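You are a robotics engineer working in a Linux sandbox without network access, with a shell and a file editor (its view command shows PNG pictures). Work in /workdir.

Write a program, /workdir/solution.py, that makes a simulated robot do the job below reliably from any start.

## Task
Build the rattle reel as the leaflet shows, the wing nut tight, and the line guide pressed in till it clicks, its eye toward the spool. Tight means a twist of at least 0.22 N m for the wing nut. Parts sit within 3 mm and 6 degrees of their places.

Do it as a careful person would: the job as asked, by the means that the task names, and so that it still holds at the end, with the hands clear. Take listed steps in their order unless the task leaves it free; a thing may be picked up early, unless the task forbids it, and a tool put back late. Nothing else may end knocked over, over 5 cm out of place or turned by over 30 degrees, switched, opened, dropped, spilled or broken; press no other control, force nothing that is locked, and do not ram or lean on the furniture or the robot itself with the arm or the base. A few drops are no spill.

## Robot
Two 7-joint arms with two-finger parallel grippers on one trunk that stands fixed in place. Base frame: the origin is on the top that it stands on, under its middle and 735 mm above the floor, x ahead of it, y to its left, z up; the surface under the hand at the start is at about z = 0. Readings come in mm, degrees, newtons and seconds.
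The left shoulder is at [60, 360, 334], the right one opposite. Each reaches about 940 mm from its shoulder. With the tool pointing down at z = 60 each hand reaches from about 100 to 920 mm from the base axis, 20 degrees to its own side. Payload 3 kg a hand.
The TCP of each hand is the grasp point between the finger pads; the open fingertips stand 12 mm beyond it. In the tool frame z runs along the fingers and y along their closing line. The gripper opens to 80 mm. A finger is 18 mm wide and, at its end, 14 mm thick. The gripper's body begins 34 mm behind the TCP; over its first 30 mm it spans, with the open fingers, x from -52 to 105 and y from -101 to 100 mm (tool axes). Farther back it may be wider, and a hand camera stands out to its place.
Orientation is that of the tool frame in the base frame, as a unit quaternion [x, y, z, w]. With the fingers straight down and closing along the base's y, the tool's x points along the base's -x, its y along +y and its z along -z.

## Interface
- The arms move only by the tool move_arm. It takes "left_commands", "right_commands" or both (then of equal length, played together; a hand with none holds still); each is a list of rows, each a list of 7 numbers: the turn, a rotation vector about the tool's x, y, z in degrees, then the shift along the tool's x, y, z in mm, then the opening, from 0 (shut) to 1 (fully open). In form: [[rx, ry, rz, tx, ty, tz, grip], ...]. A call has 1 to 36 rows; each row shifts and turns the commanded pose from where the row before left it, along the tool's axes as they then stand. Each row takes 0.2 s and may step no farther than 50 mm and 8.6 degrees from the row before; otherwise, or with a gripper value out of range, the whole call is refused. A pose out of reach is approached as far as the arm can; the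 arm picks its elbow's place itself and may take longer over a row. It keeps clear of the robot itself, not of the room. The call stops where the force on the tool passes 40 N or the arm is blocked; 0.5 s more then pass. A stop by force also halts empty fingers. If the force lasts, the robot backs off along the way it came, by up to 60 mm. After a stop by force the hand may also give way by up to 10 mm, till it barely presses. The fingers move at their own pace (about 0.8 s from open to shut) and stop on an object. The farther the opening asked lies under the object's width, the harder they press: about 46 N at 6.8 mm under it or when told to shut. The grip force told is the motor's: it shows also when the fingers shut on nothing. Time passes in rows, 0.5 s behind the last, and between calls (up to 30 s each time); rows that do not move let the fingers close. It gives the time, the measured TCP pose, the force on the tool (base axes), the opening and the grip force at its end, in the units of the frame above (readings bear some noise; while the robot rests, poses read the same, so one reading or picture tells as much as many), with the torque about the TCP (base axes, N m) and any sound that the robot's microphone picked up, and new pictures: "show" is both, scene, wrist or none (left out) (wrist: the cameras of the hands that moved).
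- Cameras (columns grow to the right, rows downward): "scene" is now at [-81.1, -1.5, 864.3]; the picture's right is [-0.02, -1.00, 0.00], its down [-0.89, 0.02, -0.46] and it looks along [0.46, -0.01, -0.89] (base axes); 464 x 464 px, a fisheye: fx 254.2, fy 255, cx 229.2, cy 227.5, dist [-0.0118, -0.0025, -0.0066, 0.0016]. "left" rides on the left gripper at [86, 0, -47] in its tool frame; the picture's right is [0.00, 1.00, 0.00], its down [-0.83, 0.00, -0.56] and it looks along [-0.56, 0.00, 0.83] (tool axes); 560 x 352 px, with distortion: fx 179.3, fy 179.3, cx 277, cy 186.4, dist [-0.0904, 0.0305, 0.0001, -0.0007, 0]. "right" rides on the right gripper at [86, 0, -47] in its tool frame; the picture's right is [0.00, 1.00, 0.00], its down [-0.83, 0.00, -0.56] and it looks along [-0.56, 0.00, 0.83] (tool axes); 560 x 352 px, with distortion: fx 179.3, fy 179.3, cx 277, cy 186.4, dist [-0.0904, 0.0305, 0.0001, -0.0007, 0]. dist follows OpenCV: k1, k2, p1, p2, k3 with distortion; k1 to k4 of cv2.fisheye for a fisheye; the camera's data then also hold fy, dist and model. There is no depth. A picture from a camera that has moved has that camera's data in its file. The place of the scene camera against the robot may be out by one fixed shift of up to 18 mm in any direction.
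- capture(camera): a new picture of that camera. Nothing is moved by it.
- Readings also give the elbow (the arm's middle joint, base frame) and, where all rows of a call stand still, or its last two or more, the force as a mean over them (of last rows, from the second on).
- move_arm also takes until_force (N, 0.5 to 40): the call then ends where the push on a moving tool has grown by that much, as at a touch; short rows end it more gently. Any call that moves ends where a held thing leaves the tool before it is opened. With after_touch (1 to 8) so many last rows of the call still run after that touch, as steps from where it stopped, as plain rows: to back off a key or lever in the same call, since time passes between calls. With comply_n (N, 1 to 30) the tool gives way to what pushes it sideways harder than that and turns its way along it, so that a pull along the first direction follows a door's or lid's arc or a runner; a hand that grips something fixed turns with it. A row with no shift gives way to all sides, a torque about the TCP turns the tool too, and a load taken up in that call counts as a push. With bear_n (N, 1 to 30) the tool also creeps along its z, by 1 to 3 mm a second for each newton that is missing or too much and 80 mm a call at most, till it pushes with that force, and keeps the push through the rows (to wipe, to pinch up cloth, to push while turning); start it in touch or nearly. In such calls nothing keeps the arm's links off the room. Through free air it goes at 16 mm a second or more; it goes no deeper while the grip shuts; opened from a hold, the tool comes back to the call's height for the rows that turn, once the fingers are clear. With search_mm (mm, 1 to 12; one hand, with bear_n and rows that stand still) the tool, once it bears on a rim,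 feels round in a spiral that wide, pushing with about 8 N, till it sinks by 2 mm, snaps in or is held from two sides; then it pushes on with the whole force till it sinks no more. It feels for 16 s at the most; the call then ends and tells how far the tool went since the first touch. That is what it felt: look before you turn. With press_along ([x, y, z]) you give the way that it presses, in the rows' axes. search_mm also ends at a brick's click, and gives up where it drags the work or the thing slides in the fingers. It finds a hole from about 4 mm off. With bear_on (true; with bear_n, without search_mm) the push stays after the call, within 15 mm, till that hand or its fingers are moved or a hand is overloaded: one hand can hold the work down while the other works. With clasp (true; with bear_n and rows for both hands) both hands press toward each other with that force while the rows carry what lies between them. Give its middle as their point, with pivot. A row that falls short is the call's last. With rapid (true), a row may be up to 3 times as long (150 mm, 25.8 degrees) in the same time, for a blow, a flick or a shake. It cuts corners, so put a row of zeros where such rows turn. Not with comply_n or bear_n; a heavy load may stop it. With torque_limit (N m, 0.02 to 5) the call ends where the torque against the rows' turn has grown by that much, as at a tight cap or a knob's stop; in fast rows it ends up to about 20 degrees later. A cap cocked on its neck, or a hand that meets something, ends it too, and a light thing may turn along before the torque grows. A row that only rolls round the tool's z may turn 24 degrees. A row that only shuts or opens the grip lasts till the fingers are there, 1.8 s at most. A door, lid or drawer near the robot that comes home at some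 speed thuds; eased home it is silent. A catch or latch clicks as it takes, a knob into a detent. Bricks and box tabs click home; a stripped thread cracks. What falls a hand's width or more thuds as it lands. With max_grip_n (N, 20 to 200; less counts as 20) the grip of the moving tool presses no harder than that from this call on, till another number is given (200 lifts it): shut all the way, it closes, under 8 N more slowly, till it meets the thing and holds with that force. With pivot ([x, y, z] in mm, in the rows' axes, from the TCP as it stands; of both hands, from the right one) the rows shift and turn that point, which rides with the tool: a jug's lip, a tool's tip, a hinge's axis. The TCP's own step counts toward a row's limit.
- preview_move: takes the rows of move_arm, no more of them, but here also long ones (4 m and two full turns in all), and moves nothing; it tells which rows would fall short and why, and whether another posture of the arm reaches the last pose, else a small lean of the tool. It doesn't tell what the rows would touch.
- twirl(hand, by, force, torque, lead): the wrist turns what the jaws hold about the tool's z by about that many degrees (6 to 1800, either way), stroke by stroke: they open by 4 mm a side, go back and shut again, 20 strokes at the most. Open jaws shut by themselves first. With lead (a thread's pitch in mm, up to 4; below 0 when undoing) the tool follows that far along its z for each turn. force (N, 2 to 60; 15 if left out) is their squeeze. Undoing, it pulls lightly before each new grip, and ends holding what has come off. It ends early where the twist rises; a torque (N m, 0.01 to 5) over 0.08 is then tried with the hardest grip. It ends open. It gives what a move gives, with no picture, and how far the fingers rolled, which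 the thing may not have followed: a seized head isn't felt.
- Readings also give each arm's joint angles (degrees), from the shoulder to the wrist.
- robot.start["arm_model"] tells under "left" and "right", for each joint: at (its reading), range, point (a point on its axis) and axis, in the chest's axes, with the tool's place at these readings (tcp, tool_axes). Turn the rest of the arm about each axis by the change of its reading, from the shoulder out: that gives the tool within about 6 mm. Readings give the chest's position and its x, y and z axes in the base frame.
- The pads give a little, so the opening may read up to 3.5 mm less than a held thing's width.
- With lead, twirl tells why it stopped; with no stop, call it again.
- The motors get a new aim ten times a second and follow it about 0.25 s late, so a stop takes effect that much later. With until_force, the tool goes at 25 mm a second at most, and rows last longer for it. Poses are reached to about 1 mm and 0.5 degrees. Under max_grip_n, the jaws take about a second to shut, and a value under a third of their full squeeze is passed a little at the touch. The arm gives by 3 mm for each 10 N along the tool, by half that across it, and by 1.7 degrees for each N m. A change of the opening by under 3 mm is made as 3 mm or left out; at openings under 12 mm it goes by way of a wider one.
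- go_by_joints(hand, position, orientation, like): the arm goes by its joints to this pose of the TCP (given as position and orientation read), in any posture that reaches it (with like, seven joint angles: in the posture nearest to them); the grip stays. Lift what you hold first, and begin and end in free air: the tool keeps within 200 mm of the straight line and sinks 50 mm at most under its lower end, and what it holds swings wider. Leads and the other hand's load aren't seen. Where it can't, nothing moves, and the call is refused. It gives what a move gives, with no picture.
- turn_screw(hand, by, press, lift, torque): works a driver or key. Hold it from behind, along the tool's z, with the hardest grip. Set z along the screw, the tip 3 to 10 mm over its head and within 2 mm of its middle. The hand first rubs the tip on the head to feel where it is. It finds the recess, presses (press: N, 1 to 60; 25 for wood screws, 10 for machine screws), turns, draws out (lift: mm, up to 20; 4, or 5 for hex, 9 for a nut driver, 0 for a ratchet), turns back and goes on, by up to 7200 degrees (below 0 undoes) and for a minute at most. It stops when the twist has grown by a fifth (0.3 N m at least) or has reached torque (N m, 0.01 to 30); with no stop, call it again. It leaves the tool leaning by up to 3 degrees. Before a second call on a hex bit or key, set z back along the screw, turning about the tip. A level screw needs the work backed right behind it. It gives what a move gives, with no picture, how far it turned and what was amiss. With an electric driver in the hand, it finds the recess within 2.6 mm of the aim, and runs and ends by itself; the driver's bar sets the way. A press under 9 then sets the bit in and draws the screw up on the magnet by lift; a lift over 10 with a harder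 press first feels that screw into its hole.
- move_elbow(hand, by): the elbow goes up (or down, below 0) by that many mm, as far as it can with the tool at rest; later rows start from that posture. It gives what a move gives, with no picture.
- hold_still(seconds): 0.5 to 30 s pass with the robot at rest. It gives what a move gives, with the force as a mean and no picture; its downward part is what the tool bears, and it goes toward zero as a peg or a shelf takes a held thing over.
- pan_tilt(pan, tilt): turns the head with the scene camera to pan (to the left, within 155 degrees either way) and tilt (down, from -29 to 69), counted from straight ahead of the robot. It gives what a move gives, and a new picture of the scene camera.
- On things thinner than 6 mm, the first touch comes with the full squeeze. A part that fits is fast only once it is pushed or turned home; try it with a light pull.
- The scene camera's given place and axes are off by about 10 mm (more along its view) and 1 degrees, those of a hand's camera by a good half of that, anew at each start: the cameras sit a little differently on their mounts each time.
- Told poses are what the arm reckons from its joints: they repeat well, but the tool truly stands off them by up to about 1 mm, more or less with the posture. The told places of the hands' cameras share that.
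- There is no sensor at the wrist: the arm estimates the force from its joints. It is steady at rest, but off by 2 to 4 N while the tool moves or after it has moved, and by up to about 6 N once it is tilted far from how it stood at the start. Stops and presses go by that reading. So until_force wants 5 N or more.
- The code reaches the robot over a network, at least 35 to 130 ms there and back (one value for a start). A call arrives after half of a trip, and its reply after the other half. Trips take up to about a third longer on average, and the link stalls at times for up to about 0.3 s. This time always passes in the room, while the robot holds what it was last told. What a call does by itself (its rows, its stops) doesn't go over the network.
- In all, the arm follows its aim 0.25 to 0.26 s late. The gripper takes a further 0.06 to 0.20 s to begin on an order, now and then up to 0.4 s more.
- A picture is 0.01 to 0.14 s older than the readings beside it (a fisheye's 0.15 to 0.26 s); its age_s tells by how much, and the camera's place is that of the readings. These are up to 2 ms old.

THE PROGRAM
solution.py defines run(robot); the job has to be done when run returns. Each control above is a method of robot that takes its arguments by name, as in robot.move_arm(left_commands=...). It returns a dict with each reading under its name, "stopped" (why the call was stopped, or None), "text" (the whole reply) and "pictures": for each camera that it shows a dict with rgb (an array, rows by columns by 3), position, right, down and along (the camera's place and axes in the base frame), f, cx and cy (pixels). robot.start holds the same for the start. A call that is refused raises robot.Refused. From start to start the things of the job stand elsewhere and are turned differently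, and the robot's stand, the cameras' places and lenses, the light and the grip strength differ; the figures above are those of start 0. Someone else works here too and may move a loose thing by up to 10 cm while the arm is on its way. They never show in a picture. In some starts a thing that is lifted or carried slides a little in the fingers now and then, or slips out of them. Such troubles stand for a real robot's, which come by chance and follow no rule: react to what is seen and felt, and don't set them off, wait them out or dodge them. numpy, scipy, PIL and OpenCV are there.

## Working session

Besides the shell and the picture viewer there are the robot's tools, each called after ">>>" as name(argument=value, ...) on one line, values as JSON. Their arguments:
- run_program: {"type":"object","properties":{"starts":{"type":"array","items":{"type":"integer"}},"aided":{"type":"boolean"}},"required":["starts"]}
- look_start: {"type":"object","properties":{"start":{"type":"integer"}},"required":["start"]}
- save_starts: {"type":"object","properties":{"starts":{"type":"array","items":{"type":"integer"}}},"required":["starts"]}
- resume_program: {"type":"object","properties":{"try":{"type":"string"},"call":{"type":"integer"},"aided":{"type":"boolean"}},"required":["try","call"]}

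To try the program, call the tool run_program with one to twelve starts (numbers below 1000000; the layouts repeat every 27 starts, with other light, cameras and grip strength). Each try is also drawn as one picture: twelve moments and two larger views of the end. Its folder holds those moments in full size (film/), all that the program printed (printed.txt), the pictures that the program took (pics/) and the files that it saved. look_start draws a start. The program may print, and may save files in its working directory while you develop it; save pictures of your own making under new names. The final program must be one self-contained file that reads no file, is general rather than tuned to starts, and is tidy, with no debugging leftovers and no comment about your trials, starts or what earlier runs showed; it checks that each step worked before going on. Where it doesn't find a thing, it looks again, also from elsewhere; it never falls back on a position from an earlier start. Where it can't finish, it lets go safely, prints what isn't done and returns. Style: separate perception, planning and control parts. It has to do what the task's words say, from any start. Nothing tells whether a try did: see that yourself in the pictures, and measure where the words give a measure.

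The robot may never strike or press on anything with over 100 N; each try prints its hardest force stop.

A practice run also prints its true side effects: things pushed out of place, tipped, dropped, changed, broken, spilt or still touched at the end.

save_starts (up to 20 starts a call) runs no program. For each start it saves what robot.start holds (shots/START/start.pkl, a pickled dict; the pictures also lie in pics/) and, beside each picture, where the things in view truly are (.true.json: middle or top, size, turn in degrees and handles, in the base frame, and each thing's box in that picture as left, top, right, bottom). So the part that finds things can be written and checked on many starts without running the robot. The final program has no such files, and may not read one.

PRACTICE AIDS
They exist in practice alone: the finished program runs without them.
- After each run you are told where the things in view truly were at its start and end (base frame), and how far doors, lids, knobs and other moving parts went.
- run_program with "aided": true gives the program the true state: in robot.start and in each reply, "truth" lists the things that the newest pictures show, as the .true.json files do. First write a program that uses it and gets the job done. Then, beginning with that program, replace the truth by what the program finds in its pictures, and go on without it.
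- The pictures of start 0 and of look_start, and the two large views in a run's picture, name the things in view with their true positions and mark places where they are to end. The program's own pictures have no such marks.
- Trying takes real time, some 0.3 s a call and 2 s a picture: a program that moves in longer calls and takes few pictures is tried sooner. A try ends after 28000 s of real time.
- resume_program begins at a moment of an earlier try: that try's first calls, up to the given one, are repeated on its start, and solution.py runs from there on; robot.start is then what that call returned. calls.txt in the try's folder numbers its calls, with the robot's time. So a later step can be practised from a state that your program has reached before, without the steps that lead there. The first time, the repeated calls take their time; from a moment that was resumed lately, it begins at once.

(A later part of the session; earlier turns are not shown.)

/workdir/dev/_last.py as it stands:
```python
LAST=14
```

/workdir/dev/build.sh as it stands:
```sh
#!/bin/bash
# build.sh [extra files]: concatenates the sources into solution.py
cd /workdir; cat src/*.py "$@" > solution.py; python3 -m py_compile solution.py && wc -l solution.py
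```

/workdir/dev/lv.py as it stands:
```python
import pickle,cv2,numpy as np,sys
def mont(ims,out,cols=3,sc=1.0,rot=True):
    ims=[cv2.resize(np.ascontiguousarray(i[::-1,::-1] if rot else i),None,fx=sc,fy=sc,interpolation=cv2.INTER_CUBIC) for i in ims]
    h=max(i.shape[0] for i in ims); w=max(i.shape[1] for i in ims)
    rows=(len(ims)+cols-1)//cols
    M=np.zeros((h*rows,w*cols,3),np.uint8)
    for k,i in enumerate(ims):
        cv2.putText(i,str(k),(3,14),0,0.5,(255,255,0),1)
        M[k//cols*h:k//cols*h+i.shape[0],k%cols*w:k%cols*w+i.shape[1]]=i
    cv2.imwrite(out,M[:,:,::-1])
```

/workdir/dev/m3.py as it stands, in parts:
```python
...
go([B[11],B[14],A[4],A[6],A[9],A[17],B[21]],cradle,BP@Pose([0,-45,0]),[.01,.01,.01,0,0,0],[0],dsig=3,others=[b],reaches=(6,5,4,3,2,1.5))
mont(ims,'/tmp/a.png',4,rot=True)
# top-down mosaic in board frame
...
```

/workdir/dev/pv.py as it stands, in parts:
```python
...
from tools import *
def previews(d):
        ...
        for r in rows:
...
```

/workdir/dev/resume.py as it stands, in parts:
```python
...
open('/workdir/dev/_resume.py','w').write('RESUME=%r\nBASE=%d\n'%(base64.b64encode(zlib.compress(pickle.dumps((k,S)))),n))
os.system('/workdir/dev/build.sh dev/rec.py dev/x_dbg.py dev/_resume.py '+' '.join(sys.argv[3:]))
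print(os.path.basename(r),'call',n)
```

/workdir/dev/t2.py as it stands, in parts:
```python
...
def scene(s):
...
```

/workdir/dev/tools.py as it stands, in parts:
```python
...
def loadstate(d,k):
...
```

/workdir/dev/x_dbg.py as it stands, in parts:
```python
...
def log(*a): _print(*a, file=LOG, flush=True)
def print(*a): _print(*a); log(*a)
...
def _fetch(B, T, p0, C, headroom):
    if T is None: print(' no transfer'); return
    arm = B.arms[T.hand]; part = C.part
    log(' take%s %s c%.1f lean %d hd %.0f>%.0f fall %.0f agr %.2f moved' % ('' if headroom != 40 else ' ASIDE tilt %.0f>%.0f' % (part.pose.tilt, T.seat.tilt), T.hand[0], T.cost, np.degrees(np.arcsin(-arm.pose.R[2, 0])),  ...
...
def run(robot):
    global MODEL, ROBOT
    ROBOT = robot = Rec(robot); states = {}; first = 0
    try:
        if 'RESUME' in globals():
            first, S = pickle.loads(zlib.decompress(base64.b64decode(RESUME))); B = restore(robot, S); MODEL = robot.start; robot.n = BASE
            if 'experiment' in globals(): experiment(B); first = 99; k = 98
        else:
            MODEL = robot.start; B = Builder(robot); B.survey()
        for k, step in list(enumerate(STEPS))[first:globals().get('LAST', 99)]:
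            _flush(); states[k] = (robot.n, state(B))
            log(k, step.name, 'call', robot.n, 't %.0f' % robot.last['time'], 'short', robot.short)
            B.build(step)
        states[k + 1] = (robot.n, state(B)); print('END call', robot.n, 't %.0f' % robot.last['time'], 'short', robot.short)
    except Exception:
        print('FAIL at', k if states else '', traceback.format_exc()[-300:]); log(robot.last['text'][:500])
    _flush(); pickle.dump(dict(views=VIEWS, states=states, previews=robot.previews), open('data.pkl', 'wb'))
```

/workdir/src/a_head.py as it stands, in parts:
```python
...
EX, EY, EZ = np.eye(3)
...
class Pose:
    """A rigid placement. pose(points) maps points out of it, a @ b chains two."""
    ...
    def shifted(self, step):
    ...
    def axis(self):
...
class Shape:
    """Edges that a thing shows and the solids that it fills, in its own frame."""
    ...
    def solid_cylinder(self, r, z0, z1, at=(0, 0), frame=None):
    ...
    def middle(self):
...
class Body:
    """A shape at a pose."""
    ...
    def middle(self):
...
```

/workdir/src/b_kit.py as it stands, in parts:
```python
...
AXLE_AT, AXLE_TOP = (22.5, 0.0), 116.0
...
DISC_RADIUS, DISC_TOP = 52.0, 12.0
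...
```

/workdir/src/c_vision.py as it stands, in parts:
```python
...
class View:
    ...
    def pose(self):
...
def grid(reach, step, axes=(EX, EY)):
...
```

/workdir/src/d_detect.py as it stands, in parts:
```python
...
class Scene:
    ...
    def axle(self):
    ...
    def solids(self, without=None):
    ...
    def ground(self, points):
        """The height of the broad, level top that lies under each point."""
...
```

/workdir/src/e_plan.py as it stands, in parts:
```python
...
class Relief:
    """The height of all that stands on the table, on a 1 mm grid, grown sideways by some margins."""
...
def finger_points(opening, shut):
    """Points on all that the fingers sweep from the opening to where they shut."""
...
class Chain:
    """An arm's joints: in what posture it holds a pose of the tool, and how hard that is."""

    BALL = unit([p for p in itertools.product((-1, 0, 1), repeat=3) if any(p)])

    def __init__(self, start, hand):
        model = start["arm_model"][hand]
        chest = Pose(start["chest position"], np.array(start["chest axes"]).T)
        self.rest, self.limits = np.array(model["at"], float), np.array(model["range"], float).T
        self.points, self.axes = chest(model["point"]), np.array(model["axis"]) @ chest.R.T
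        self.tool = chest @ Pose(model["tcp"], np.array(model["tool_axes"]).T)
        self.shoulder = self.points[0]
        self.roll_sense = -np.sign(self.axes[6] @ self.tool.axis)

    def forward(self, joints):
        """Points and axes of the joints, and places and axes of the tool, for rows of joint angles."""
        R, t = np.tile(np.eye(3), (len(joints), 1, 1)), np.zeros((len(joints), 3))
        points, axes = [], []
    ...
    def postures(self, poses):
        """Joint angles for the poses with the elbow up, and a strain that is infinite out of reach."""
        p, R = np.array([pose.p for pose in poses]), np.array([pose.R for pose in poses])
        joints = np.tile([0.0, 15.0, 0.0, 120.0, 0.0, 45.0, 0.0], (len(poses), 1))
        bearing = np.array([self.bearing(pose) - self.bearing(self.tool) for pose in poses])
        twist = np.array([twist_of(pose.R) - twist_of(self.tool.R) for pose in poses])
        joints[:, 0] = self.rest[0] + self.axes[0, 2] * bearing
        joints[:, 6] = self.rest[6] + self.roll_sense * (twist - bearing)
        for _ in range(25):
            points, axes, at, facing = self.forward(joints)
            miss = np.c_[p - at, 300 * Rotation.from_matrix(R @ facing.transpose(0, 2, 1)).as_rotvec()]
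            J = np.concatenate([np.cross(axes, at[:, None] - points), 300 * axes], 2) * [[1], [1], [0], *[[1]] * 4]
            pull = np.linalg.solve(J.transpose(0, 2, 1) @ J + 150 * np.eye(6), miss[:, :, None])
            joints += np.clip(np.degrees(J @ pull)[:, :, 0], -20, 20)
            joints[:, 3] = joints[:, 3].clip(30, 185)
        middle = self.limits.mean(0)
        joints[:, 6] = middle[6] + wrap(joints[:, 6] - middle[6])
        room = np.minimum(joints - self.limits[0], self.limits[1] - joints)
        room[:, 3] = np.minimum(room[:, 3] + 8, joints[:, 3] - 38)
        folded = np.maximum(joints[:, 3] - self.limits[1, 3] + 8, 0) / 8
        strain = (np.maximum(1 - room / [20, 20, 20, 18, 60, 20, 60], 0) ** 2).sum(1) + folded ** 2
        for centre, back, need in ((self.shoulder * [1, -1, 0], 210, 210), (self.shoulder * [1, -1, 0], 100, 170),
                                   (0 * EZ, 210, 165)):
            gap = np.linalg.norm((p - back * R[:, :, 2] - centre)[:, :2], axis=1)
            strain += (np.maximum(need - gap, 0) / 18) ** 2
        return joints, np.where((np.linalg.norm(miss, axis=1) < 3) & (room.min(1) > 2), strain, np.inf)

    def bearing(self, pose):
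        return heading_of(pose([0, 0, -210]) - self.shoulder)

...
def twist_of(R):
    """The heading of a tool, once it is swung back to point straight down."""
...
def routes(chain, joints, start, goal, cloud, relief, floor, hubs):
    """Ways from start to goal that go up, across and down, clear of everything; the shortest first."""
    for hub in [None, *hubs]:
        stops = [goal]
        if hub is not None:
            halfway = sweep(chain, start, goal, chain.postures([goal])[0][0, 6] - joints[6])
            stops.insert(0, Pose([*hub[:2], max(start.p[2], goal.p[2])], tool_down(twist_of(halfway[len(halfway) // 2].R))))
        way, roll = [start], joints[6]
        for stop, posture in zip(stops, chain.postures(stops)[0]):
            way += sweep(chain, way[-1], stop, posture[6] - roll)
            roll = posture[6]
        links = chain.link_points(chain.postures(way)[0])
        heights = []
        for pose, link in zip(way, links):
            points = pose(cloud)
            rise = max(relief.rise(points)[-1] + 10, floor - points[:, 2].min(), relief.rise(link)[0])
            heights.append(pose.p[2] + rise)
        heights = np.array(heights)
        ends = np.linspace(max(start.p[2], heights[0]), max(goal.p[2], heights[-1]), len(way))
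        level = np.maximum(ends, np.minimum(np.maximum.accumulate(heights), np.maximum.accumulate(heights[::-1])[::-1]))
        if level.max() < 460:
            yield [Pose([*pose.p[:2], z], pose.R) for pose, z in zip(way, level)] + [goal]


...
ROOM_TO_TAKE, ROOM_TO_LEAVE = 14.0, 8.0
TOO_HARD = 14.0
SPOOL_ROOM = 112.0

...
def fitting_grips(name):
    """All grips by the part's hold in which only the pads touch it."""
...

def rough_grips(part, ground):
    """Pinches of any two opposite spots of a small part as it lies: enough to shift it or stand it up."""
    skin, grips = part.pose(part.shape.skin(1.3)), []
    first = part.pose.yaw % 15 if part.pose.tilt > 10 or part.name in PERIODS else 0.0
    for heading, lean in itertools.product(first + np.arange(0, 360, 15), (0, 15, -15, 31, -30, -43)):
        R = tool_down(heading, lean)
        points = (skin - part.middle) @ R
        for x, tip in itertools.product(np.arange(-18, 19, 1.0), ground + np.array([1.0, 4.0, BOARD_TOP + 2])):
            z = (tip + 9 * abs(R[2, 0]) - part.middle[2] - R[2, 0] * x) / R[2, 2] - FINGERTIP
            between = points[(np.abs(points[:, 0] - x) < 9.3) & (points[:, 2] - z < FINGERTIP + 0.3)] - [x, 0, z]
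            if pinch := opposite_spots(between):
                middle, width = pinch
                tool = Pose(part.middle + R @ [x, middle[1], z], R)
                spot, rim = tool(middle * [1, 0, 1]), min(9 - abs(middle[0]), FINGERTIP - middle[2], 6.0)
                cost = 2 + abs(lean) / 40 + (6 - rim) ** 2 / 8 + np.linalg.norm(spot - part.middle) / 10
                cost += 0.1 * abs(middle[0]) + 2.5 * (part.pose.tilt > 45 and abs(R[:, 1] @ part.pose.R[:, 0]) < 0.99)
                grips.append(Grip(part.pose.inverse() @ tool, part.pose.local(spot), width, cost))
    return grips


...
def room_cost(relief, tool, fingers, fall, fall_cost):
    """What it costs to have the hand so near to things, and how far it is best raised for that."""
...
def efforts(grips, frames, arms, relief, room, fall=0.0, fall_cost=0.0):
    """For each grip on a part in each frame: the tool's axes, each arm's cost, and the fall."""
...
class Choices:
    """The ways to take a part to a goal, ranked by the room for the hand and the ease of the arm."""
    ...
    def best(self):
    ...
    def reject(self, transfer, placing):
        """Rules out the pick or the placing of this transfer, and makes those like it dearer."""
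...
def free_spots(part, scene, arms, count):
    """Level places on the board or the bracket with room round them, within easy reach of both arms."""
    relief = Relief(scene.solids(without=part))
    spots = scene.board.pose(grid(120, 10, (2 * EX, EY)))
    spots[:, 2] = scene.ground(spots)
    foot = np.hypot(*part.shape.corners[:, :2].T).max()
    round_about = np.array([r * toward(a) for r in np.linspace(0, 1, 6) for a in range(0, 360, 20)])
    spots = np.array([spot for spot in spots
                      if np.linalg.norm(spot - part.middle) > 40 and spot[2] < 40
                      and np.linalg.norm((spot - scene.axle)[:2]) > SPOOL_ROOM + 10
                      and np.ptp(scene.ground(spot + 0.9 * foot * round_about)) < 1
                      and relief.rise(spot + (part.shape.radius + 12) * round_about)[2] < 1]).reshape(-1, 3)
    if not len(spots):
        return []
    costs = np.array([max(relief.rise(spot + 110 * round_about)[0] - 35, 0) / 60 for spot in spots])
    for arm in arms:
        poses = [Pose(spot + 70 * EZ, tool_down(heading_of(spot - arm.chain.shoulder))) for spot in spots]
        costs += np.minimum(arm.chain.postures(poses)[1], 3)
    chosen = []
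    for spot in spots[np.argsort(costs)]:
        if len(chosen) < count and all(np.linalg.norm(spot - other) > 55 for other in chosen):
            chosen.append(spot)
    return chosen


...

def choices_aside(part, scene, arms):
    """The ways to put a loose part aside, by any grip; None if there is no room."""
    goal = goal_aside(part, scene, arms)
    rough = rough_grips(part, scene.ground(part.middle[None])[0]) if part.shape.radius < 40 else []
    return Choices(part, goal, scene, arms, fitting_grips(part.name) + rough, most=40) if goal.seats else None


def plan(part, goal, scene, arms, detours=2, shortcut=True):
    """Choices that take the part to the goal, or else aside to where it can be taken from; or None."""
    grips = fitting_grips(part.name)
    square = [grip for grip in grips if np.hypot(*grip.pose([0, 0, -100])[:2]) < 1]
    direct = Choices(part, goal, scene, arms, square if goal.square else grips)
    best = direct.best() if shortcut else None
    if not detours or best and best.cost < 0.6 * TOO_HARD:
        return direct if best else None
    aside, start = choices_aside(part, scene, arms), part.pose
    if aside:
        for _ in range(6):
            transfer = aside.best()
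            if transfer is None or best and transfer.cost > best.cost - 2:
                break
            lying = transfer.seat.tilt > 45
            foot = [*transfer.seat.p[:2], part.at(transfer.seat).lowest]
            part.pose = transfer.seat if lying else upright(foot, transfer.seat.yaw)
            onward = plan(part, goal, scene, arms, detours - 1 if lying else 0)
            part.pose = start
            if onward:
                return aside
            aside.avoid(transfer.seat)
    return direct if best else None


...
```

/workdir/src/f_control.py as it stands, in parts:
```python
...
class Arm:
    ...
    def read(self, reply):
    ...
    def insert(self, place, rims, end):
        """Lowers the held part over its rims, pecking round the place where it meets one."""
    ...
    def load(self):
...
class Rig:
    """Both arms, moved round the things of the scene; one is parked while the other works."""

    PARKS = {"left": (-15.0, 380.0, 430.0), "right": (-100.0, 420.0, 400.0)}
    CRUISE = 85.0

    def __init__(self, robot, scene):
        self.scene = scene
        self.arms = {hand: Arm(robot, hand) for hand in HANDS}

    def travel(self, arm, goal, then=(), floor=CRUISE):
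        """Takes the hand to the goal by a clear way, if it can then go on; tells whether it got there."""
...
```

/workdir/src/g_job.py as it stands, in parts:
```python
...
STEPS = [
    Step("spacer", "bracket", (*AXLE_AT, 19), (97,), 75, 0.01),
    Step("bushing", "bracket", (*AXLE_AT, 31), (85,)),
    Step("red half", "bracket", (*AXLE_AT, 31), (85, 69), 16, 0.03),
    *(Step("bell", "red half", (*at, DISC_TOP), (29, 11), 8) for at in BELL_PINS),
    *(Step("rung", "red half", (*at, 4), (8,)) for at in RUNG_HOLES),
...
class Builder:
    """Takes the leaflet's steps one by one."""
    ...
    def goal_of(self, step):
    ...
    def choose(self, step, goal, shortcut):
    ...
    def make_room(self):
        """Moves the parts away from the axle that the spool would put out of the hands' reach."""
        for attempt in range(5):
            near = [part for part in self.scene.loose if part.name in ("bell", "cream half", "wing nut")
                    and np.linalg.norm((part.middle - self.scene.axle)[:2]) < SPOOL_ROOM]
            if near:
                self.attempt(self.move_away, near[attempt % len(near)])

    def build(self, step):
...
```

```bash
cd /workdir; ls runs/017_start6/pics | tail -3; cat > dev/t.py <<'E'
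import sys,re,collections; sys.path.insert(0,'dev')
from pv import *
d=pickle.load(open('runs/017_start6/data.pkl','rb')); sc,arms=loadstate(pickle.load(open('runs/016_start6/data.pkl','rb')),0)
P=[x for x in previews(d)]; print(len(P),[i for i,x in enumerate(P) if x[0]=='right'])
A=[x for x in P if x[0]=='left' and abs(x[1][2]-260)<3 and x[3][-1].p[2]<95]
print(len(A)); a,b=A[:300],A[300:]
print(collections.Counter((bool(x[4]),bool(y[4])) for x,y in zip(a,b)))
print(collections.Counter((x[4][2][:40] if x[4] else '', (len(x[3])-int(x[4][1])) if x[4] else 0) for x in b).most_common(14))
import matplotlib; matplotlib.use('Agg'); import matplotlib.pyplot as plt
fig,ax=plt.subplots(1,2,figsize=(12,6))
for x in b:
    q=x[3][-1]; col='g' if not x[4] else 'r' if 'body' in x[4][2] else 'b'
    for a_,back in zip(ax,(60,210)):
        w=q([0,0,-back]); a_.plot(w[0],w[1],'.',color=col,ms=4); a_.set_aspect('equal'); a_.grid(True)
plt.tight_layout(); plt.savefig('/tmp/a.png',dpi=75)
E
python3 dev/t.py
```

```text
036_left.png
1480_scene.json
1480_scene.png
1406 [1, 304]
1400
Counter({(True, True): 159, (False, False): 134, (False, True): 4, (True, False): 3})
[(('', 0), 471), (('the arm would meet the other arm', 2), 153), (('the arm would meet the other arm', 3), 97), (('the arm would meet the other arm', 1), 83), (('the arm would meet the other arm', 4), 52), (("the arm would meet the robot's body", 1), 47), (('the arm would meet the other arm', 5), 42), (("the arm would meet the robot's body", 2), 25), (("the arm would meet the robot's body", 0), 25), (('the arm is stretched', 1), 21), (('joint 7 at its end (1 is at the shoulder', 4), 16), (('the arm is stretched', 2), 12), (('the arm is stretched', 3), 11), (('the arm would meet the other arm', 6), 10)]Traceback (most recent call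 last):
  File "/workdir/dev/t.py", line 9, in <module>
    import matplotlib; matplotlib.use('Agg'); import matplotlib.pyplot as plt
    ^^^^^^^^^^^^^^^^^
ModuleNotFoundError: No module named 'matplotlib'
```

```bash
cd /workdir; cat > dev/t.py <<'E'
import sys,re,collections; sys.path.insert(0,'dev')
from pv import *
d=pickle.load(open('runs/017_start6/data.pkl','rb')); sc,arms=loadstate(pickle.load(open('runs/016_start6/data.pkl','rb')),0)
P=[x for x in previews(d)]
A=[x for x in P if x[0]=='left' and abs(x[1][2]-260)<3 and x[3][-1].p[2]<95]
S=[]
for h,p,j,poses,m,text in A[300:]:
    k=int(m[1])-1 if m else len(poses)
    for i in range(max(len(poses)-5,0),min(k,len(poses))): S.append((poses[i],'ok',0,0))
    if m: S.append((poses[k],m[2],float(m[3]),float(m[4])))
pickle.dump([(s[0].p,s[0].R,*s[1:]) for s in S],open('dev/reach.pkl','wb'))
ims=[]
for back in (40,107,210):
    im=np.full((520,440,3),255,np.uint8); T=lambda w:(int(w[0]+20),int(100-w[1]))
    for q,why,a,b in S:
        col=(0,160,0) if why=='ok' else (0,0,255) if 'body' in why else (255,0,200) if 'other' in why else (255,160,0)
        cv2.circle(im,T(q([0,0,-back])),2 if why!='ok' else 1,col,-1)
    for c in ((0,0),(60,-360)):
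        for r in (100,200): cv2.circle(im,T(c),r,(120,120,120),1)
    ims.append(im)
cv2.imwrite('/tmp/a.png',np.hstack(ims))
print(collections.Counter(s[1][:30] for s in S))
print([x[5][:230] for x in A if x[4] and 'other' in x[4][2]][:2])
E
python3 dev/t.py
```

```text
Counter({'ok': 3429, 'the arm would meet the other a': 437, "the arm would meet the robot's": 101, 'the arm is stretched': 55, 'joint 7 at its end (1 is at th': 26, 'joint 2, 7 at its end (1 is at': 7, 'joint 4, 5 at its end (1 is at': 1, 'joint 5 at its end (1 is at th': 1, 'joint 6 at its end (1 is at th': 1})
['left hand would fall short: row 10, 11 (row 10: the arm would meet the other arm; short by 36.0 mm and 0.0 degrees; no clear posture reaches the last pose from here; it does with the tool turned by [-14.0, -5.0, -3.0] degrees abou', 'left hand would fall short: row 9, 10, 11 (row 9: the arm would meet the other arm; short by 67.0 mm and 0.0 degrees; no clear posture reaches the last pose from here; it does with the tool turned by [-11.0, 9.0, -2.0] degrees abo']
```

View /tmp/a.png

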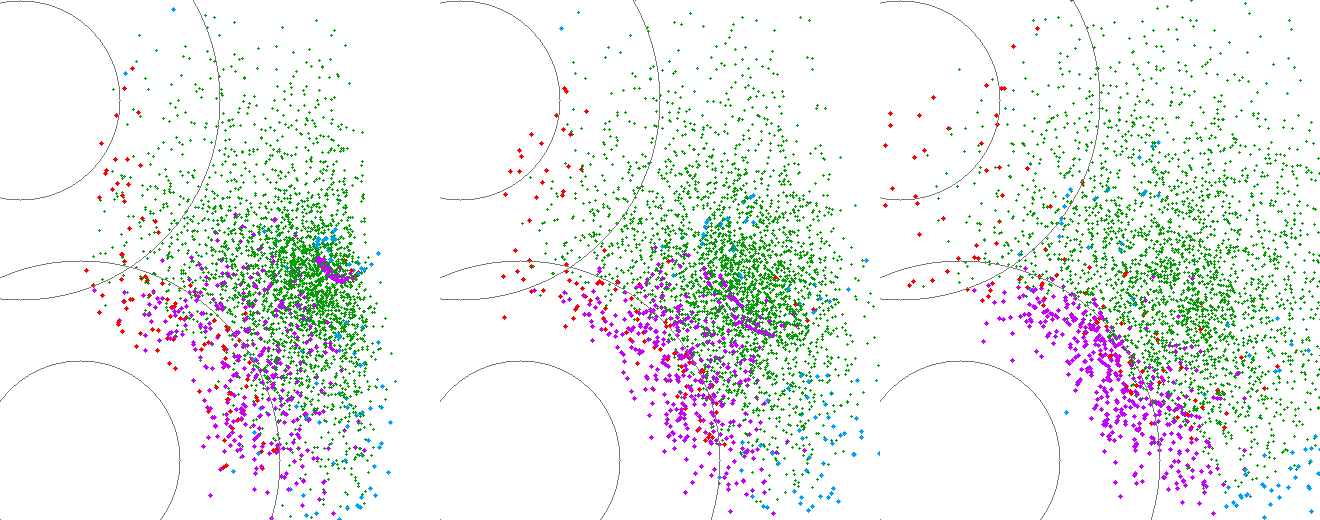

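View /workdir/runs/017_start6/pics/1480_scene.png

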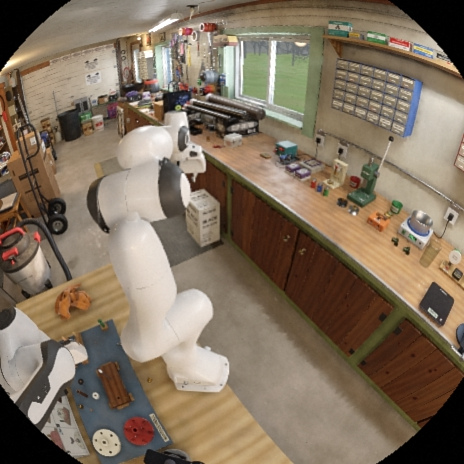

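```bash
cd /workdir; cat > dev/t.py <<'E'
import sys,re,collections; sys.path.insert(0,'dev')
from pv import *
from scipy.optimize import minimize
sc,arms=loadstate(pickle.load(open('runs/016_start6/data.pkl','rb')),0); ch=arms['left'].chain
S=pickle.load(open('dev/reach.pkl','rb')); poses=[Pose(s[0],s[1]) for s in S]; why=np.array([s[2] for s in S])
J,strain=ch.postures(poses); pts,ax,_,_=ch.forward(J); W=pts[:,5]; E=pts[:,3]
p=np.array([q.p for q in poses]); R=np.array([q.R for q in poses])
ok=why=='ok'; oth=np.array(['other' in w for w in why]); body=np.array(['body' in w for w in why]); st=np.array(['stretch' in w for w in why])
print('stretched J4',np.sort(J[st,3])[::6].round(),'strain',np.sort(strain[st])[::6],' ok J4',np.sort(J[ok,3])[:60:5].round())
def T(v): return p+R@np.array(v,float)
def cap(q,c,z0,z1): return np.linalg.norm(np.c_[q[:,:2]-c,q[:,2]-q[:,2].clip(z0,z1)],axis=1)
def fitm(f,x0,bad,name,mask=True):
    use=(ok|bad)&mask
    def loss(x):
        c=f(x)[use]; y=np.where(ok[use],1,-1); return (np.where(y>0,1,3)*np.logaddexp(0,-y*c/6)).sum()+1e-4*((x-x0)**2).sum()
    x=minimize(loss,x0,method='Powell').x; x=minimize(loss,x,method='Powell').x; c=f(x)
    print(name,x.round(),'loss %.0f'%loss(x),'bad passed',(c[bad&use]>0).sum(),np.sort(c[bad&use])[-12::3].round(),'ok refused',(c[ok&use]<0).sum(),np.sort(c[ok&use])[:40:10].round()); return x
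sh=np.array([60,-360.])
fitm(lambda x:cap(T([0,0,-210]),sh,0,900)-x[0],np.array([210.]),oth,'old')
fitm(lambda x:cap(T([x[1],0,-x[2]]),x[3:5],x[5],x[6])-x[0],np.array([210.,0,210,60,-360,200,400]),oth,'one')
fitm(lambda x:np.minimum(cap(T([0,0,-x[2]]),x[3:5],x[5],x[6])-x[0],cap(W,x[3:5],x[5],x[6])-x[1]),np.array([210.,200,210,60,-360,200,400]),oth,'two')
fitm(lambda x:np.min([cap(T([0,0,-x[2]]),x[3:5],x[5],x[6])-x[0],cap(W,x[3:5],x[5],x[6])-x[1],*[cap(T([0,s*x[8],-x[9]]),x[3:5],x[5],x[6])-x[7] for s in (1,-1)],cap(T([90,0,-67]),x[3:5],x[5],x[6])-x[10]],0),np.array([210.,200,210,60,-360,200,400,140,80,70,130]),oth,'all')
near=p[:,1]<-170
fitm(lambda x:np.min([*[cap(T([0,s*x[1],-x[2]]),x[3:5],0,x[5])-x[0] for s in (1,-1,0)],cap(T([90,0,-67]),x[3:5],0,x[5])-x[6],cap(T([0,0,0]),x[3:5],0,x[5])-x[7]],0),np.array([130.,80,70,60,-360,140,120,110]),body,'base',near)
fitm(lambda x:np.min([*[cap(T([0,s*80,-70]),x[1:3],0,900)-x[0] for s in (1,-1,0)],cap(T([90,0,-67]),x[1:3],0,900)-x[3],cap(T([0,0,-210]),x[1:3],0,900)-x[4],cap(W,x[1:3],0,900)-x[5]],0),np.array([80.,0,0,70,100,100]),body,'mast',~near)
E
python3 dev/t.py
```

```text
stretched J4 [30. 30. 30. 30. 30. 30. 30. 30. 30. 48.] strain [inf inf inf inf inf inf inf inf inf inf]  ok J4 [30. 30. 34. 38. 41. 43. 44. 46. 50. 50. 52. 52.]
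old [216.] loss 1831 bad passed 90 [45. 48. 68. 75.] ok refused 250 [-43. -33. -29. -26.]
one [ 341.   12.  224.    5. -494.  384.  400.] loss 886 bad passed 39 [19. 24. 46. 73.] ok refused 143 [-45. -27. -24. -19.]
two [ 213.  249.  247.   58. -387.  117.  425.] loss 843 bad passed 35 [28. 33. 40. 54.] ok refused 133 [-57. -26. -24. -20.]
all [ 327.  367.  248.   -9. -475.  428.  428.  140.   80.   70.  332.] loss 650 bad passed 28 [16. 25. 33. 45.] ok refused 119 [-32. -20. -17. -14.]
base [ 134.   81.   47.   54. -360.  115.  128.  135.] loss 150 bad passed 8 [-3. -1.  6. 18.] ok refused 31 [-17.  -4.  -2.  -0.]
mast [ 171. -128.  -21.  169.  172.  215.] loss 677 bad passed 12 [  1.   5.  50. 249.] ok refused 31 [-34. -13.  -8.  -1.]
```

```bash
cd /workdir; python3 - <<'E'
s=open('dev/t.py').read(); s=s[:s.index("fitm(lambda x:cap(T([0,0,-210])")]
s+='''
Sh=np.array([60,-360,334.]); El=np.array([114.1,-470.1,637.1])
def seg(q,a,b):
    t=((q-a)@(b-a)/((b-a)@(b-a))).clip(0,1); return np.linalg.norm(q-a-t[:,None]*(b-a),axis=1)
def arm(q,x): return np.minimum(seg(q,Sh-x[0]*EZ,Sh),seg(q,Sh,El)+x[1])
fitm(lambda x:arm(T([0,0,-x[3]]),x)-x[2],np.array([100.,0,210,210]),oth,'a')
fitm(lambda x:np.minimum(arm(T([0,0,-x[3]]),x)-x[2],arm(W,x)-x[4]),np.array([100.,0,210,210,200]),oth,'b')
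fitm(lambda x:np.min([arm(T([0,0,-x[3]]),x)-x[2],arm(W,x)-x[4],arm(0.7*W+.3*E,x)-x[5],arm(T([0,0,-x[6]]),x)-x[7]],0),np.array([100.,0,210,210,200,200,100,180]),oth,'c')
c=arm(T([0,0,-230]),[100,0]); b=np.degrees(np.arctan2(*(T([0,0,-230])-Sh)[:,1::-1].T)); z=T([0,0,-230])[:,2]
for lo in range(-20,80,15):
    m=(b>lo)&(b<lo+15); print(lo,'bad max',np.sort(c[m&oth])[-3:].round(),'ok min',np.sort(c[m&ok])[:3].round())
for i in np.argsort(-c*oth)[:8]: print(p[i].round(),R[i][:,2],J[i].round(),c[i].round(),S[i][3:])
'''
open('dev/t.py','w').write(s)
E
python3 dev/t.py
```

```text
stretched J4 [30. 30. 30. 30. 30. 30. 30. 30. 30. 48.] strain [inf inf inf inf inf inf inf inf inf inf]  ok J4 [30. 30. 34. 38. 41. 43. 44. 46. 50. 50. 52. 52.]
a [ 20. -10. 210. 203.] loss 1654 bad passed 83 [42. 47. 61. 70.] ok refused 254 [-41. -32. -27. -24.]
b [223. -25. 171. 243. 211.] loss 796 bad passed 37 [27. 32. 37. 54.] ok refused 136 [-34. -22. -19. -15.]
c [220. -23. 172. 245. 213. 200.  33. 139.] loss 792 bad passed 39 [27. 32. 37. 54.] ok refused 137 [-36. -22. -19. -15.]
-20 bad max [259. 270. 277.] ok min [237. 243. 261.]
-5 bad max [259. 278. 284.] ok min [187. 187. 212.]
10 bad max [269. 285. 285.] ok min [182. 182. 182.]
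25 bad max [246. 255. 274.] ok min [187. 188. 188.]
40 bad max [254. 278. 303.] ok min [166. 171. 177.]
55 bad max [193. 194. 194.] ok min [185. 191. 193.]
70 bad max [175. 176. 209.] ok min [174. 184. 185.]
[ 307. -321.  151.] [ 0.07 -0.68 -0.73] [ 75.  37.   0. 101.  91.   6.  82.] 303.0 (13.0, 0.0)
[ 329. -150.  210.] [-0.04  0.59 -0.81] [  66.   34.    0.   86.  -11.   94. -219.] 285.0 (3.0, 7.0)
[ 329. -150.  210.] [-0.04  0.59 -0.81] [  66.   34.    0.   87.  -11.   94. -219.] 285.0 (3.0, 7.0)
[ 329. -150.  210.] [-0.07  0.71 -0.7 ] [  67.   42.    0.   75.  -13.  107. -218.] 284.0 (4.0, 10.0)
[ 248. -347.  128.] [-0.03 -0.81 -0.59] [ 77.  40.   0.  96. 128.  15.  42.] 278.0 (6.0, 0.0)
[ 344. -350.  128.] [ 0. -0. -1.] [ 68.  54.   0.  66.   0.  60. 120.] 278.0 (17.0, 0.0)
[ 337. -438.  110.] [ 0. -0. -1.] [71. 93.  0. 30.  0. 97. 57.] 277.0 (49.0, 0.0)
[ 110. -194.  110.] [-0.8   0.11 -0.59] [ 71.  36.   0. 107.  48.  76.  34.] 274.0 (18.0, 0.0)
```

```bash
cd /workdir; python3 - <<'E'
s=open('dev/t.py').read(); s=s[:s.index("fitm(lambda x:arm(T([0,0,-x[3]]),x)-x[2],")]
s+='''
m=(J[:,6]>-185)&(J[:,6]<95)&(J[:,3]>50)
def fl(q,c): return np.linalg.norm(q[:,:2]-c,axis=1)
fitm(lambda x:fl(T([0,0,-x[1]]),sh)-x[0],np.array([210.,210]),oth,'old',m)
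fitm(lambda x:np.minimum(fl(T([0,0,-x[1]]),sh)-x[0],fl(W,sh)-x[2]),np.array([210.,210,200]),oth,'flat2',m)
fitm(lambda x:np.minimum(arm(T([0,0,-x[3]]),x)-x[2],arm(W,x)-x[4]),np.array([100.,0,210,210,200]),oth,'b',m)
fitm(lambda x:np.min([fl(T([0,0,-x[1]]),sh)-x[0],fl(W,sh)-x[2],*[fl(T([0,s*80,-50]),sh)-x[3] for s in (1,-1)],fl(T([90,0,-67]),sh)-x[4],fl(p,sh)-x[5]],0),np.array([210.,210,200,130,120,120]),oth|body,'flatall',m&(p[:,1]<-170))
fitm(lambda x:np.min([fl(T([0,0,-210]),0)-x[0],fl(W,0)-x[1],*[fl(T([0,s*80,-50]),0)-x[2] for s in (1,-1)],fl(T([90,0,-67]),0)-x[3]],0),np.array([110.,110,90,80]),oth|body,'mast',m&(p[:,1]>-170))
print(np.sort(p[m&body&(p[:,1]>-170),0]).round())
'''
open('dev/t.py','w').write(s)
E
python3 dev/t.py
```

```text
stretched J4 [30. 30. 30. 30. 30. 30. 30. 30. 30. 48.] strain [inf inf inf inf inf inf inf inf inf inf]  ok J4 [30. 30. 34. 38. 41. 43. 44. 46. 50. 50. 52. 52.]
old [213. 198.] loss 1055 bad passed 58 [32. 34. 35. 41.] ok refused 169 [-38. -28. -26. -22.]
flat2 [190. 249. 227.] loss 411 bad passed 20 [ 3.  6.  8. 11.] ok refused 84 [-50. -23. -17. -12.]
b [-45.  -0. 192. 245. 229.] loss 314 bad passed 14 [1. 5. 6. 8.] ok refused 70 [-25. -15. -12.  -9.]
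flatall [192. 235. 227. 125. 115. 110.] loss 444 bad passed 21 [ 8.  9. 11. 24.] ok refused 90 [-50. -22. -17. -13.]
mast [ 56. 140. 134.  66.] loss 3946 bad passed 56 [144. 149. 156. 161.] ok refused 162 [-91. -72. -64. -56.]
[ 81.  81.  81.  94.  97. 100. 101. 105. 110. 116. 118. 122. 123. 130. 131. 132. 136. 144. 160. 330.]
```

```bash
cd /workdir; python3 - <<'E'
def sub(f,a,b):
    s=open(f).read(); assert s.count(a)==1,(f,a,s.count(a)); open(f,'w').write(s.replace(a,b))
P='src/e_plan.py'
s=open(P).read(); i=s.index("        room[:, 3] = np.minimum(room[:, 3] + 8"); j=s.index("    def bearing(self")
s=s[:i]+'''        room[:, 3] = np.minimum(room[:, 3] + 1, joints[:, 3] - 38)
        strain = 1.5 * (np.maximum(1 - room / [20, 20, 20, 14, 60, 20, 60], 0) ** 2).sum(1)
        spots = np.concatenate([points[:, [5]], p[:, None] + np.einsum("nij,kj->nki", R, self.SPOTS)], 1)
        for centre, needs in ((self.shoulder * [1, -1, 0], self.FROM_OTHER_ARM), (0 * EZ, self.FROM_MAST)):
            gaps = np.linalg.norm((spots - centre)[:, :, :2], axis=2)
            strain += (np.maximum(needs - gaps + 12, 0).max(1) / 16) ** 2
        return joints, np.where((np.linalg.norm(miss, axis=1) < 3) & (room.min(1) > 2), strain, np.inf)

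'''+s[j:]
s=s.replace('''if any(p)])

''','''if any(p)])
    # Spots on the hand, and how far the robot keeps the wrist and each of them from its own axes.
    SPOTS = np.array([(0, 0, -240), (0, 80, -50), (0, -80, -50), (90, 0, -67), (0, 0, 0)])
    FROM_OTHER_ARM = (225, 192, 130, 130, 122, 120)
    FROM_MAST = (140, 125, 90, 90, 85, 95)

''')
s=s.replace('''        if level.max() < 460:
            yield [Pose([*pose.p[:2], z], pose.R) for pose, z in zip(way, level)] + [goal]
''','''        way = [Pose([*pose.p[:2], z], pose.R) for pose, z in zip(way, level)] + [goal]
        if level.max() < 460 and chain.postures(way)[0][:, 3].max() < max(chain.limits[1, 3], first_fold + 1):
            yield way
''').replace('''    for hub in [None, *hubs]:
        stops''','''    first_fold = chain.postures([start])[0][0, 3]
    for hub in [None, *hubs]:
        stops''').replace('''clear of everything; the shortest first."""''','''clear of everything; the shortest first.

    None of them folds the elbow to its end: the arm gets round that by postures which it can't leave.
    """''')
open(P,'w').write(s)
E
cat > dev/t.py <<'E'
import sys,time; sys.path.insert(0,'dev')
from tools import *
def builder(run,k):
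    d=pickle.load(open(glob.glob('runs/'+run)[0]+'/data.pkl','rb')); sc,arms=loadstate(d,k)
    for h in arms: arms[h].hand=h
    B=Builder.__new__(Builder); B.scene=sc; B.arms=arms; B.last_seen={}; return B
def show(C,goal,n=4):
    for i in range(n):
        T=C.best()
        if T is None: print('  none'); break
        a,b=C.part.pose@T.grip.pose,T.seat@T.grip.pose
        print('  ','direct' if C.goal is goal else 'aside',T.hand,'c%.1f'%T.cost,'pick hd %.0f'%twist_of(a.R),a.axis,'place',b.p.round(),'hd %.0f'%twist_of(b.R),b.axis,'tilt %.0f'%T.seat.tilt); C.reject(T,False)
if __name__=='__main__':
  for run,k in (('016_start5',5),('016_start6',5),('015_start5',14)):
    B=builder(run,k); step=STEPS[k]; goal=B.goal_of(step); t=time.time()
    print(run,[(b.middle.round(),round(b.pose.tilt),b.pose.axis) for b in B.scene.loose if b.name==step.name])
    try: C=B.choose(step,goal,True); show(C,goal)
    except Mishap as m: print(m)
    print(time.time()-t)
E
cp dev/t.py dev/off.py; python3 dev/t.py
```

```text
016_start5 [(array([ 336., -395.,    9.]), 0, array([0., 0., 1.]))]
   aside right c5.9 pick hd 33 [-0.29 -0.19 -0.94] place [306. -42.  33.] hd 90 [-0.   -0.34 -0.94] tilt 0
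   aside right c9.1 pick hd -147 [-0.29 -0.19 -0.94] place [303. -39.  33.] hd 180 [-0.34  0.   -0.94] tilt 0
   aside right c9.2 pick hd 33 [-0.15 -0.1  -0.98] place [304. -44.  30.] hd 60 [-0.09 -0.15 -0.98] tilt 0
   aside right c9.8 pick hd -120 [ 0.34  0.59 -0.73] place [238. -56.  28.] hd 27 [-0.61 -0.31 -0.73] tilt 0
4.420325756072998
016_start6 [(array([ 170., -267.,    8.]), 97, array([ 0.02,  0.99, -0.12]))]
   aside left c13.6 pick hd -106 [-0.07 -0.25 -0.97] place [304. -56.  17.] hd -72 [-0.47  0.69 -0.55] tilt 26
  none
3.291830539703369
015_start5 [(array([ 244., -255.,   23.]), 0, array([0.  , 0.01, 1.  ]))]
   aside left c12.8 pick hd 147 [ 0.57 -0.37 -0.73] place [221. -11.  28.] hd -0 [-0.68 -0.01 -0.73] tilt 0
  none
2.061539649963379
```

```bash
cd /workdir; cat > dev/t.py <<'E'
import sys; sys.path.insert(0,'dev')
from off import *
for run,k in (('016_start5',5),('016_start6',5),('015_start5',14)):
    B=builder(run,k); sc=B.scene; part=[b for b in sc.loose if b.name==STEPS[k].name][0]; arm=B.arms['left']
    grips=fitting_grips(part.name)+rough_grips(part,sc.ground(part.middle[None])[0]); rel=Relief(sc.solids(part))
    rows=[]
    for g in grips:
        t=part.pose@g.pose; rc=room_cost(rel,t,finger_points(g.width+ROOM_TO_TAKE,g.width),0,0)[0]
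        if np.isfinite(rc): rows.append((g,t,rc))
    J,s0=arm.chain.postures([r[1] for r in rows]); J1,s1=arm.chain.postures([r[1].shifted(90*EZ) for r in rows])
    tot=np.array([r[0].cost+r[2] for r in rows])+2*np.maximum(s0,s1); seen=set(); print(run,len(grips),len(rows))
    for i in np.argsort(tot):
        g,t,rc=rows[i]; key=(round(twist_of(t.R)/20),round(t.axis[2],1))
        if key in seen: continue
        seen.add(key); print('  %.1f grip %.1f room %.1f strain %.1f %.1f w%.0f hd %.0f'%(tot[i],g.cost,rc,s0[i],s1[i],g.width,twist_of(t.R)),t.axis,J[i].round().astype(int))
        if len(seen)>4: break
E
python3 dev/t.py
```

```text
016_start5 4341 98
  inf grip 0.4 room 1.8 strain inf inf w14 hd -132 [-0. -0. -1.] [ 70  86   0  30   0  71 -62]
  inf grip 0.4 room 1.8 strain inf inf w14 hd 48 [-0. -0. -1.] [ 70  86   0  30   0  71 118]
  inf grip 1.2 room 1.5 strain inf inf w14 hd 48 [ 0.22  0.25 -0.94] [ 75 101   0  30 -16 103 120]
  inf grip 3.6 room 1.8 strain inf 0.1 w14 hd -147 [-0.29 -0.19 -0.94] [ 66  78   0  39  23  61 -92]
  inf grip 2.3 room 1.5 strain inf inf w14 hd -132 [ 0.45  0.51 -0.73] [ 87  53   0  84 -22  92 -50]
016_start6 4447 115
  8.9 grip 6.2 room 0.0 strain 1.4 0.3 w19 hd -121 [-0.13 -0.22 -0.97] [ 81  42   0 110  32  19 -69]
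  9.0 grip 6.0 room 0.3 strain 1.4 1.4 w17 hd -106 [-0.07 -0.25 -0.97] [ 82  43   0 111  26  14 -49]
  10.4 grip 6.9 room 1.3 strain 1.1 1.1 w18 hd -1 [-0.5   0.01 -0.87] [74 48  0 94 37 53 46]
  13.2 grip 6.5 room 0.6 strain 3.1 3.1 w18 hd -1 [-0.26  0.   -0.97] [ 77  45   0 100  23  40  58]
  14.3 grip 6.0 room 1.0 strain 3.5 3.6 w21 hd 44 [-0.36 -0.35 -0.87] [ 78  43   0 108  66  28  63]
015_start5 2228 26
  12.1 grip 5.6 room 0.6 strain 3.0 3.0 w4 hd 147 [ 0.57 -0.37 -0.73] [  77   39    0  113 -102   29  -41]
  61.8 grip 3.3 room 1.8 strain 28.4 28.4 w41 hd -123 [ 0.27  0.42 -0.87] [ 79  53   0  81 -22  70 -32]
```

```bash
cd /workdir; python3 - <<'E'
def sub(f,a,b):
    s=open(f).read(); assert s.count(a)==1,(f,a,s.count(a)); open(f,'w').write(s.replace(a,b))
P='src/e_plan.py'
sub(P,'''def choices_aside(part''','''def hard_to_take(part, scene, arms):
    """Whether a hand will have trouble with the part where it lies, once the spool stands on the axle."""
    spool = Body(Shape().solid_cylinder(DISC_RADIUS, 0, AXLE_TOP), Pose(scene.axle))
    relief = Relief([spool, *(body for body in scene.solids(without=part) if body.name != "red half")])
    grips = square_grips(part.name) if part.name == "wing nut" else fitting_grips(part.name)
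    costs = efforts(grips, [part.pose], arms, relief, ROOM_TO_TAKE)[1][:, :, 0] + [grip.cost for grip in grips]
    return part.pose.tilt > 45 or costs.min() > 4.0


def choices_aside(part''')
sub(P,'''    grips = fitting_grips(part.name)
    square = [grip for grip in grips if np.hypot(*grip.pose([0, 0, -100])[:2]) < 1]
    direct = Choices(part, goal, scene, arms, square if goal.square else grips)
''','''    direct = Choices(part, goal, scene, arms, (square_grips if goal.square else fitting_grips)(part.name))
''')
sub(P,'''def rough_grips(part''','''def square_grips(name):
    """The fitting grips in which the tool stands on the part's axis."""
    return [grip for grip in fitting_grips(name) if np.hypot(*grip.pose([0, 0, -100])[:2]) < 1]


def rough_grips(part''')
sub(P,"SPOOL_ROOM = 112.0","SPOOL_ROOM = 122.0"); sub(P,"SPOOL_ROOM + 10","SPOOL_ROOM")
sub('src/g_job.py','''        """Moves the parts away from the axle that the spool would put out of the hands' reach."""
        for attempt in range(5):
            near = [part for part in self.scene.loose if part.name in ("bell", "cream half", "wing nut")
                    and np.linalg.norm((part.middle - self.scene.axle)[:2]) < SPOOL_ROOM]
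            if near:
                self.attempt(self.move_away, near[attempt % len(near)])
''','''        """Moves the later parts that lie awkwardly to better places, while the spool isn't yet in the way."""
        for attempt in range(6):
            awkward = [part for part in self.scene.loose if part.name in ("bell", "cream half", "wing nut")
                       and hard_to_take(part, self.scene, list(self.arms.values()))]
            if not awkward:
                break
            self.attempt(self.move_away, awkward[attempt % len(awkward)])
''')
sub('src/f_control.py','"right": (-100.0, 420.0, 400.0)','"right": (-85.0, 520.0, 380.0)')
X='dev/x_dbg.py'
sub(X,"if T is None: print(' no transfer'); return","if T is None: log(' no transfer'); return")
sub(X,"traceback.format_exc()[-300:])","traceback.format_exc()[-120:].replace('\\n', ' ')); log(traceback.format_exc())")
E
cat > dev/t.py <<'E'
import sys; sys.path.insert(0,'dev')
from off import *
for run,k in (('016_start5',2),('016_start6',2)):
    B=builder(run,k); sc=B.scene; A=list(B.arms.values())
    for part in sc.loose:
        if part.name in ("bell", "cream half", "wing nut"):
            h=hard_to_take(part,sc,A); print(part.name,part.middle.round(),h)
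            if h: show(choices_aside(part,sc,A),None,2)
E
python3 dev/t.py; dev/build.sh dev/rec.py dev/x_dbg.py dev/_last.py
```

```text
cream half [237.  26.  25.] False
bell [ 468. -450.    8.] False
bell [ 555. -368.    9.] False
bell [ 336. -395.    9.] True
   aside right c6.5 pick hd 33 [-0.29 -0.19 -0.94] place [285. -63.  33.] hd 90 [-0.   -0.34 -0.94] tilt 0
   aside right c9.3 pick hd -147 [-0.29 -0.19 -0.94] place [284. -58.  33.] hd 120 [-0.17  0.3  -0.94] tilt 0
wing nut [ 244. -255.   22.] True
   aside left c3.0 pick hd -3 [-0.  0. -1.] place [292. -54.  28.] hd -30 [ 0.  0. -1.] tilt 0
   aside left c3.1 pick hd 177 [-0.  0. -1.] place [292. -54.  28.] hd -30 [-0. -0. -1.] tilt 0
cream half [237.  27.  24.] False
bell [ 170. -267.    8.] True
   aside left c13.7 pick hd -91 [-0.   -0.26 -0.97] place [233. -61.  34.] hd 0 [-0.83 -0.   -0.56] tilt 26
  none
bell [ 299. -409.    9.] False
bell [380. -59.  21.] False
wing nut [ 327. -371.   22.] True
   aside left c2.5 pick hd -89 [ 0. -0. -1.] place [291. -53.  25.] hd -30 [ 0. -0. -1.] tilt 0
   aside left c3.0 pick hd -149 [-0. -0. -1.] place [292. -54.  25.] hd -30 [ 0.  0. -1.] tilt 0
2058 solution.py
```

```bash
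cd /workdir; sed -i 's/^TOO_HARD = 14.0/EASY_ENOUGH, TOO_HARD = 8.0, 18.0/; s/0\.6 \* TOO_HARD/EASY_ENOUGH/' src/e_plan.py src/g_job.py; dev/build.sh dev/rec.py dev/x_dbg.py dev/_last.py
```

```text
2058 solution.py
```

>>> run_program(starts=[5,6], aided=true)

```text
start 5: the program ran to its end; ended at 2062 s after 1319 calls; force stops 4, the hardest at 49 N; side effects: reel bracket tipped; picture: runs/018_start5/film.png
truly, at the start (base frame, mm): spool spacer middle [320.0, -19.0, 18.0], turned 29.0 degrees; spool bushing middle [377.0, -111.0, 47.0], turned -45.0 degrees; red spool half middle [144.0, -69.0, 34.0], turned -45.0 degrees; cream spool half middle [238.0, 26.0, 24.0], turned -45.0 degrees; reel bell middle [336.0, -397.0, 9.0], turned 113.0 degrees; reel bell middle [554.0, -369.0, 9.0], turned -18.0 degrees; reel bell middle [467.0, -452.0, 9.0], turned 113.0 degrees; spool rung middle [451.0, -249.0, 42.0], turned -45.0 degrees; spool rung middle [487.0, -284.0, 42.0], turned -45.0 degrees; spool rung middle [522.0, -320.0, 42.0], turned -45.0 degrees; spool rung middle [490.0, -210.0, 42.0], turned -45.0 degrees; spool rung middle [525.0, -245.0, 42.0], turned -45.0 degrees; spool rung middle [561.0, -281.0, 42.0], turned -45.0 degrees; drag washer middle [419.0, -153.0, 22.0], turned -45.0 degrees; wing nut middle [245.0, -256.0, 22.0], turned -33.0 degrees; line guide middle [430.0, -411.0, 49.0], turned -45.0 degrees
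truly, at the end (base frame, mm): red spool half middle [82.0, 86.0, 52.0], turned 129.0 degrees; cream spool half middle [130.0, 124.0, 53.0], turned -80.0 degrees; spool rung middle [25.0, 183.0, 5.0], turned -18.0 degrees; spool rung middle [161.0, -8.0, 17.0], turned 144.0 degrees; spool rung middle [270.0, -49.0, 17.0], turned 118.0 degrees; spool rung middle [143.0, 21.0, 17.0], turned 112.0 degrees; spool rung middle [244.0, -23.0, 17.0], turned 8.0 degrees; line guide middle [429.0, -410.0, 49.0], turned -45.0 degrees; orange cloth middle [659.0, -479.0, 22.0], its own corners [[566.0, -492.0, 13.0], [646.0, -501.0, 1.0], [671.0, -584.0, 20.0], [679.0, -371.0, 1.0]], 25% lying open; reel parts board middle [319.0, -166.0, 18.0], turned -45.0 degrees; reel leaflet middle [520.0, 9.0, 133.0], turned -43.0 degrees
Trying again: the fingers missed the bell.
The bell was felt to go in, but can't be seen there.
Trying again: the cream half won't go in.
Trying again: the cream half isn't where it was.
Trying again: the cream half isn't where it was.
Trying again: no cream half is seen where a hand can take it.
Trying again: no cream half is seen where a hand can take it.
Trying again: no cream half is seen where a hand can take it.
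Trying again: no cream half is seen where a hand can take it.
Trying again: no cream half is seen where a hand can take it.
Trying again: no cream half is seen where a hand can take it.
Trying again: no cream half is seen where a hand can take it.
FAIL at 12 51, in build     raise Stuck(f"the {step.name} isn't in its place") <run_path>.Stuck: the cream half isn't in its place

start 6: the program ran to its end; ended at 631 s after 399 calls; force stops 0; side effects: none; picture: runs/018_start6/film.png
truly, at the start (base frame, mm): spool spacer middle [339.0, -129.0, 18.0], turned -168.0 degrees; spool bushing middle [377.0, -111.0, 47.0], turned -45.0 degrees; red spool half middle [144.0, -69.0, 34.0], turned -45.0 degrees; cream spool half middle [238.0, 26.0, 24.0], turned -45.0 degrees; reel bell middle [171.0, -267.0, 7.0], turned -179.0 degrees; reel bell middle [301.0, -409.0, 9.0], turned -159.0 degrees; spool rung middle [451.0, -249.0, 42.0], turned -45.0 degrees; spool rung middle [487.0, -284.0, 42.0], turned -45.0 degrees; spool rung middle [522.0, -320.0, 42.0], turned -45.0 degrees; spool rung middle [490.0, -210.0, 42.0], turned -45.0 degrees; spool rung middle [525.0, -245.0, 42.0], turned -45.0 degrees; spool rung middle [561.0, -281.0, 42.0], turned -45.0 degrees; drag washer middle [419.0, -153.0, 22.0], turned -45.0 degrees; wing nut middle [327.0, -371.0, 22.0], turned 62.0 degrees; line guide middle [430.0, -411.0, 49.0], turned -45.0 degrees; reel leaflet middle [504.0, 27.0, 133.0], turned -45.0 degrees
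truly, at the end (base frame, mm): red spool half middle [304.0, -216.0, 65.0], turned -41.0 degrees; cream spool half middle [305.0, -216.0, 99.0], turned 22.0 degrees; spool rung middle [311.0, -179.0, 73.0], turned -87.0 degrees; spool rung middle [275.0, -192.0, 73.0], turned -58.0 degrees; spool rung middle [340.0, -203.0, 73.0], turned -130.0 degrees; spool rung middle [269.0, -230.0, 73.0], turned -57.0 degrees; spool rung middle [298.0, -254.0, 73.0], turned -104.0 degrees; spool rung middle [334.0, -240.0, 73.0], turned -56.0 degrees; drag washer middle [304.0, -215.0, 114.0], turned 29.0 degrees; wing nut middle [298.0, -47.0, 22.0], turned 156.0 degrees; line guide middle [430.0, -411.0, 49.0], turned -45.0 degrees; reel bracket middle [289.0, -200.0, 70.0], turned -45.0 degrees; reel parts board middle [320.0, -168.0, 18.0], turned -45.0 degrees; reel leaflet middle [504.0, 27.0, 133.0], turned -45.0 degrees
END call 399 t 631 short 4
```

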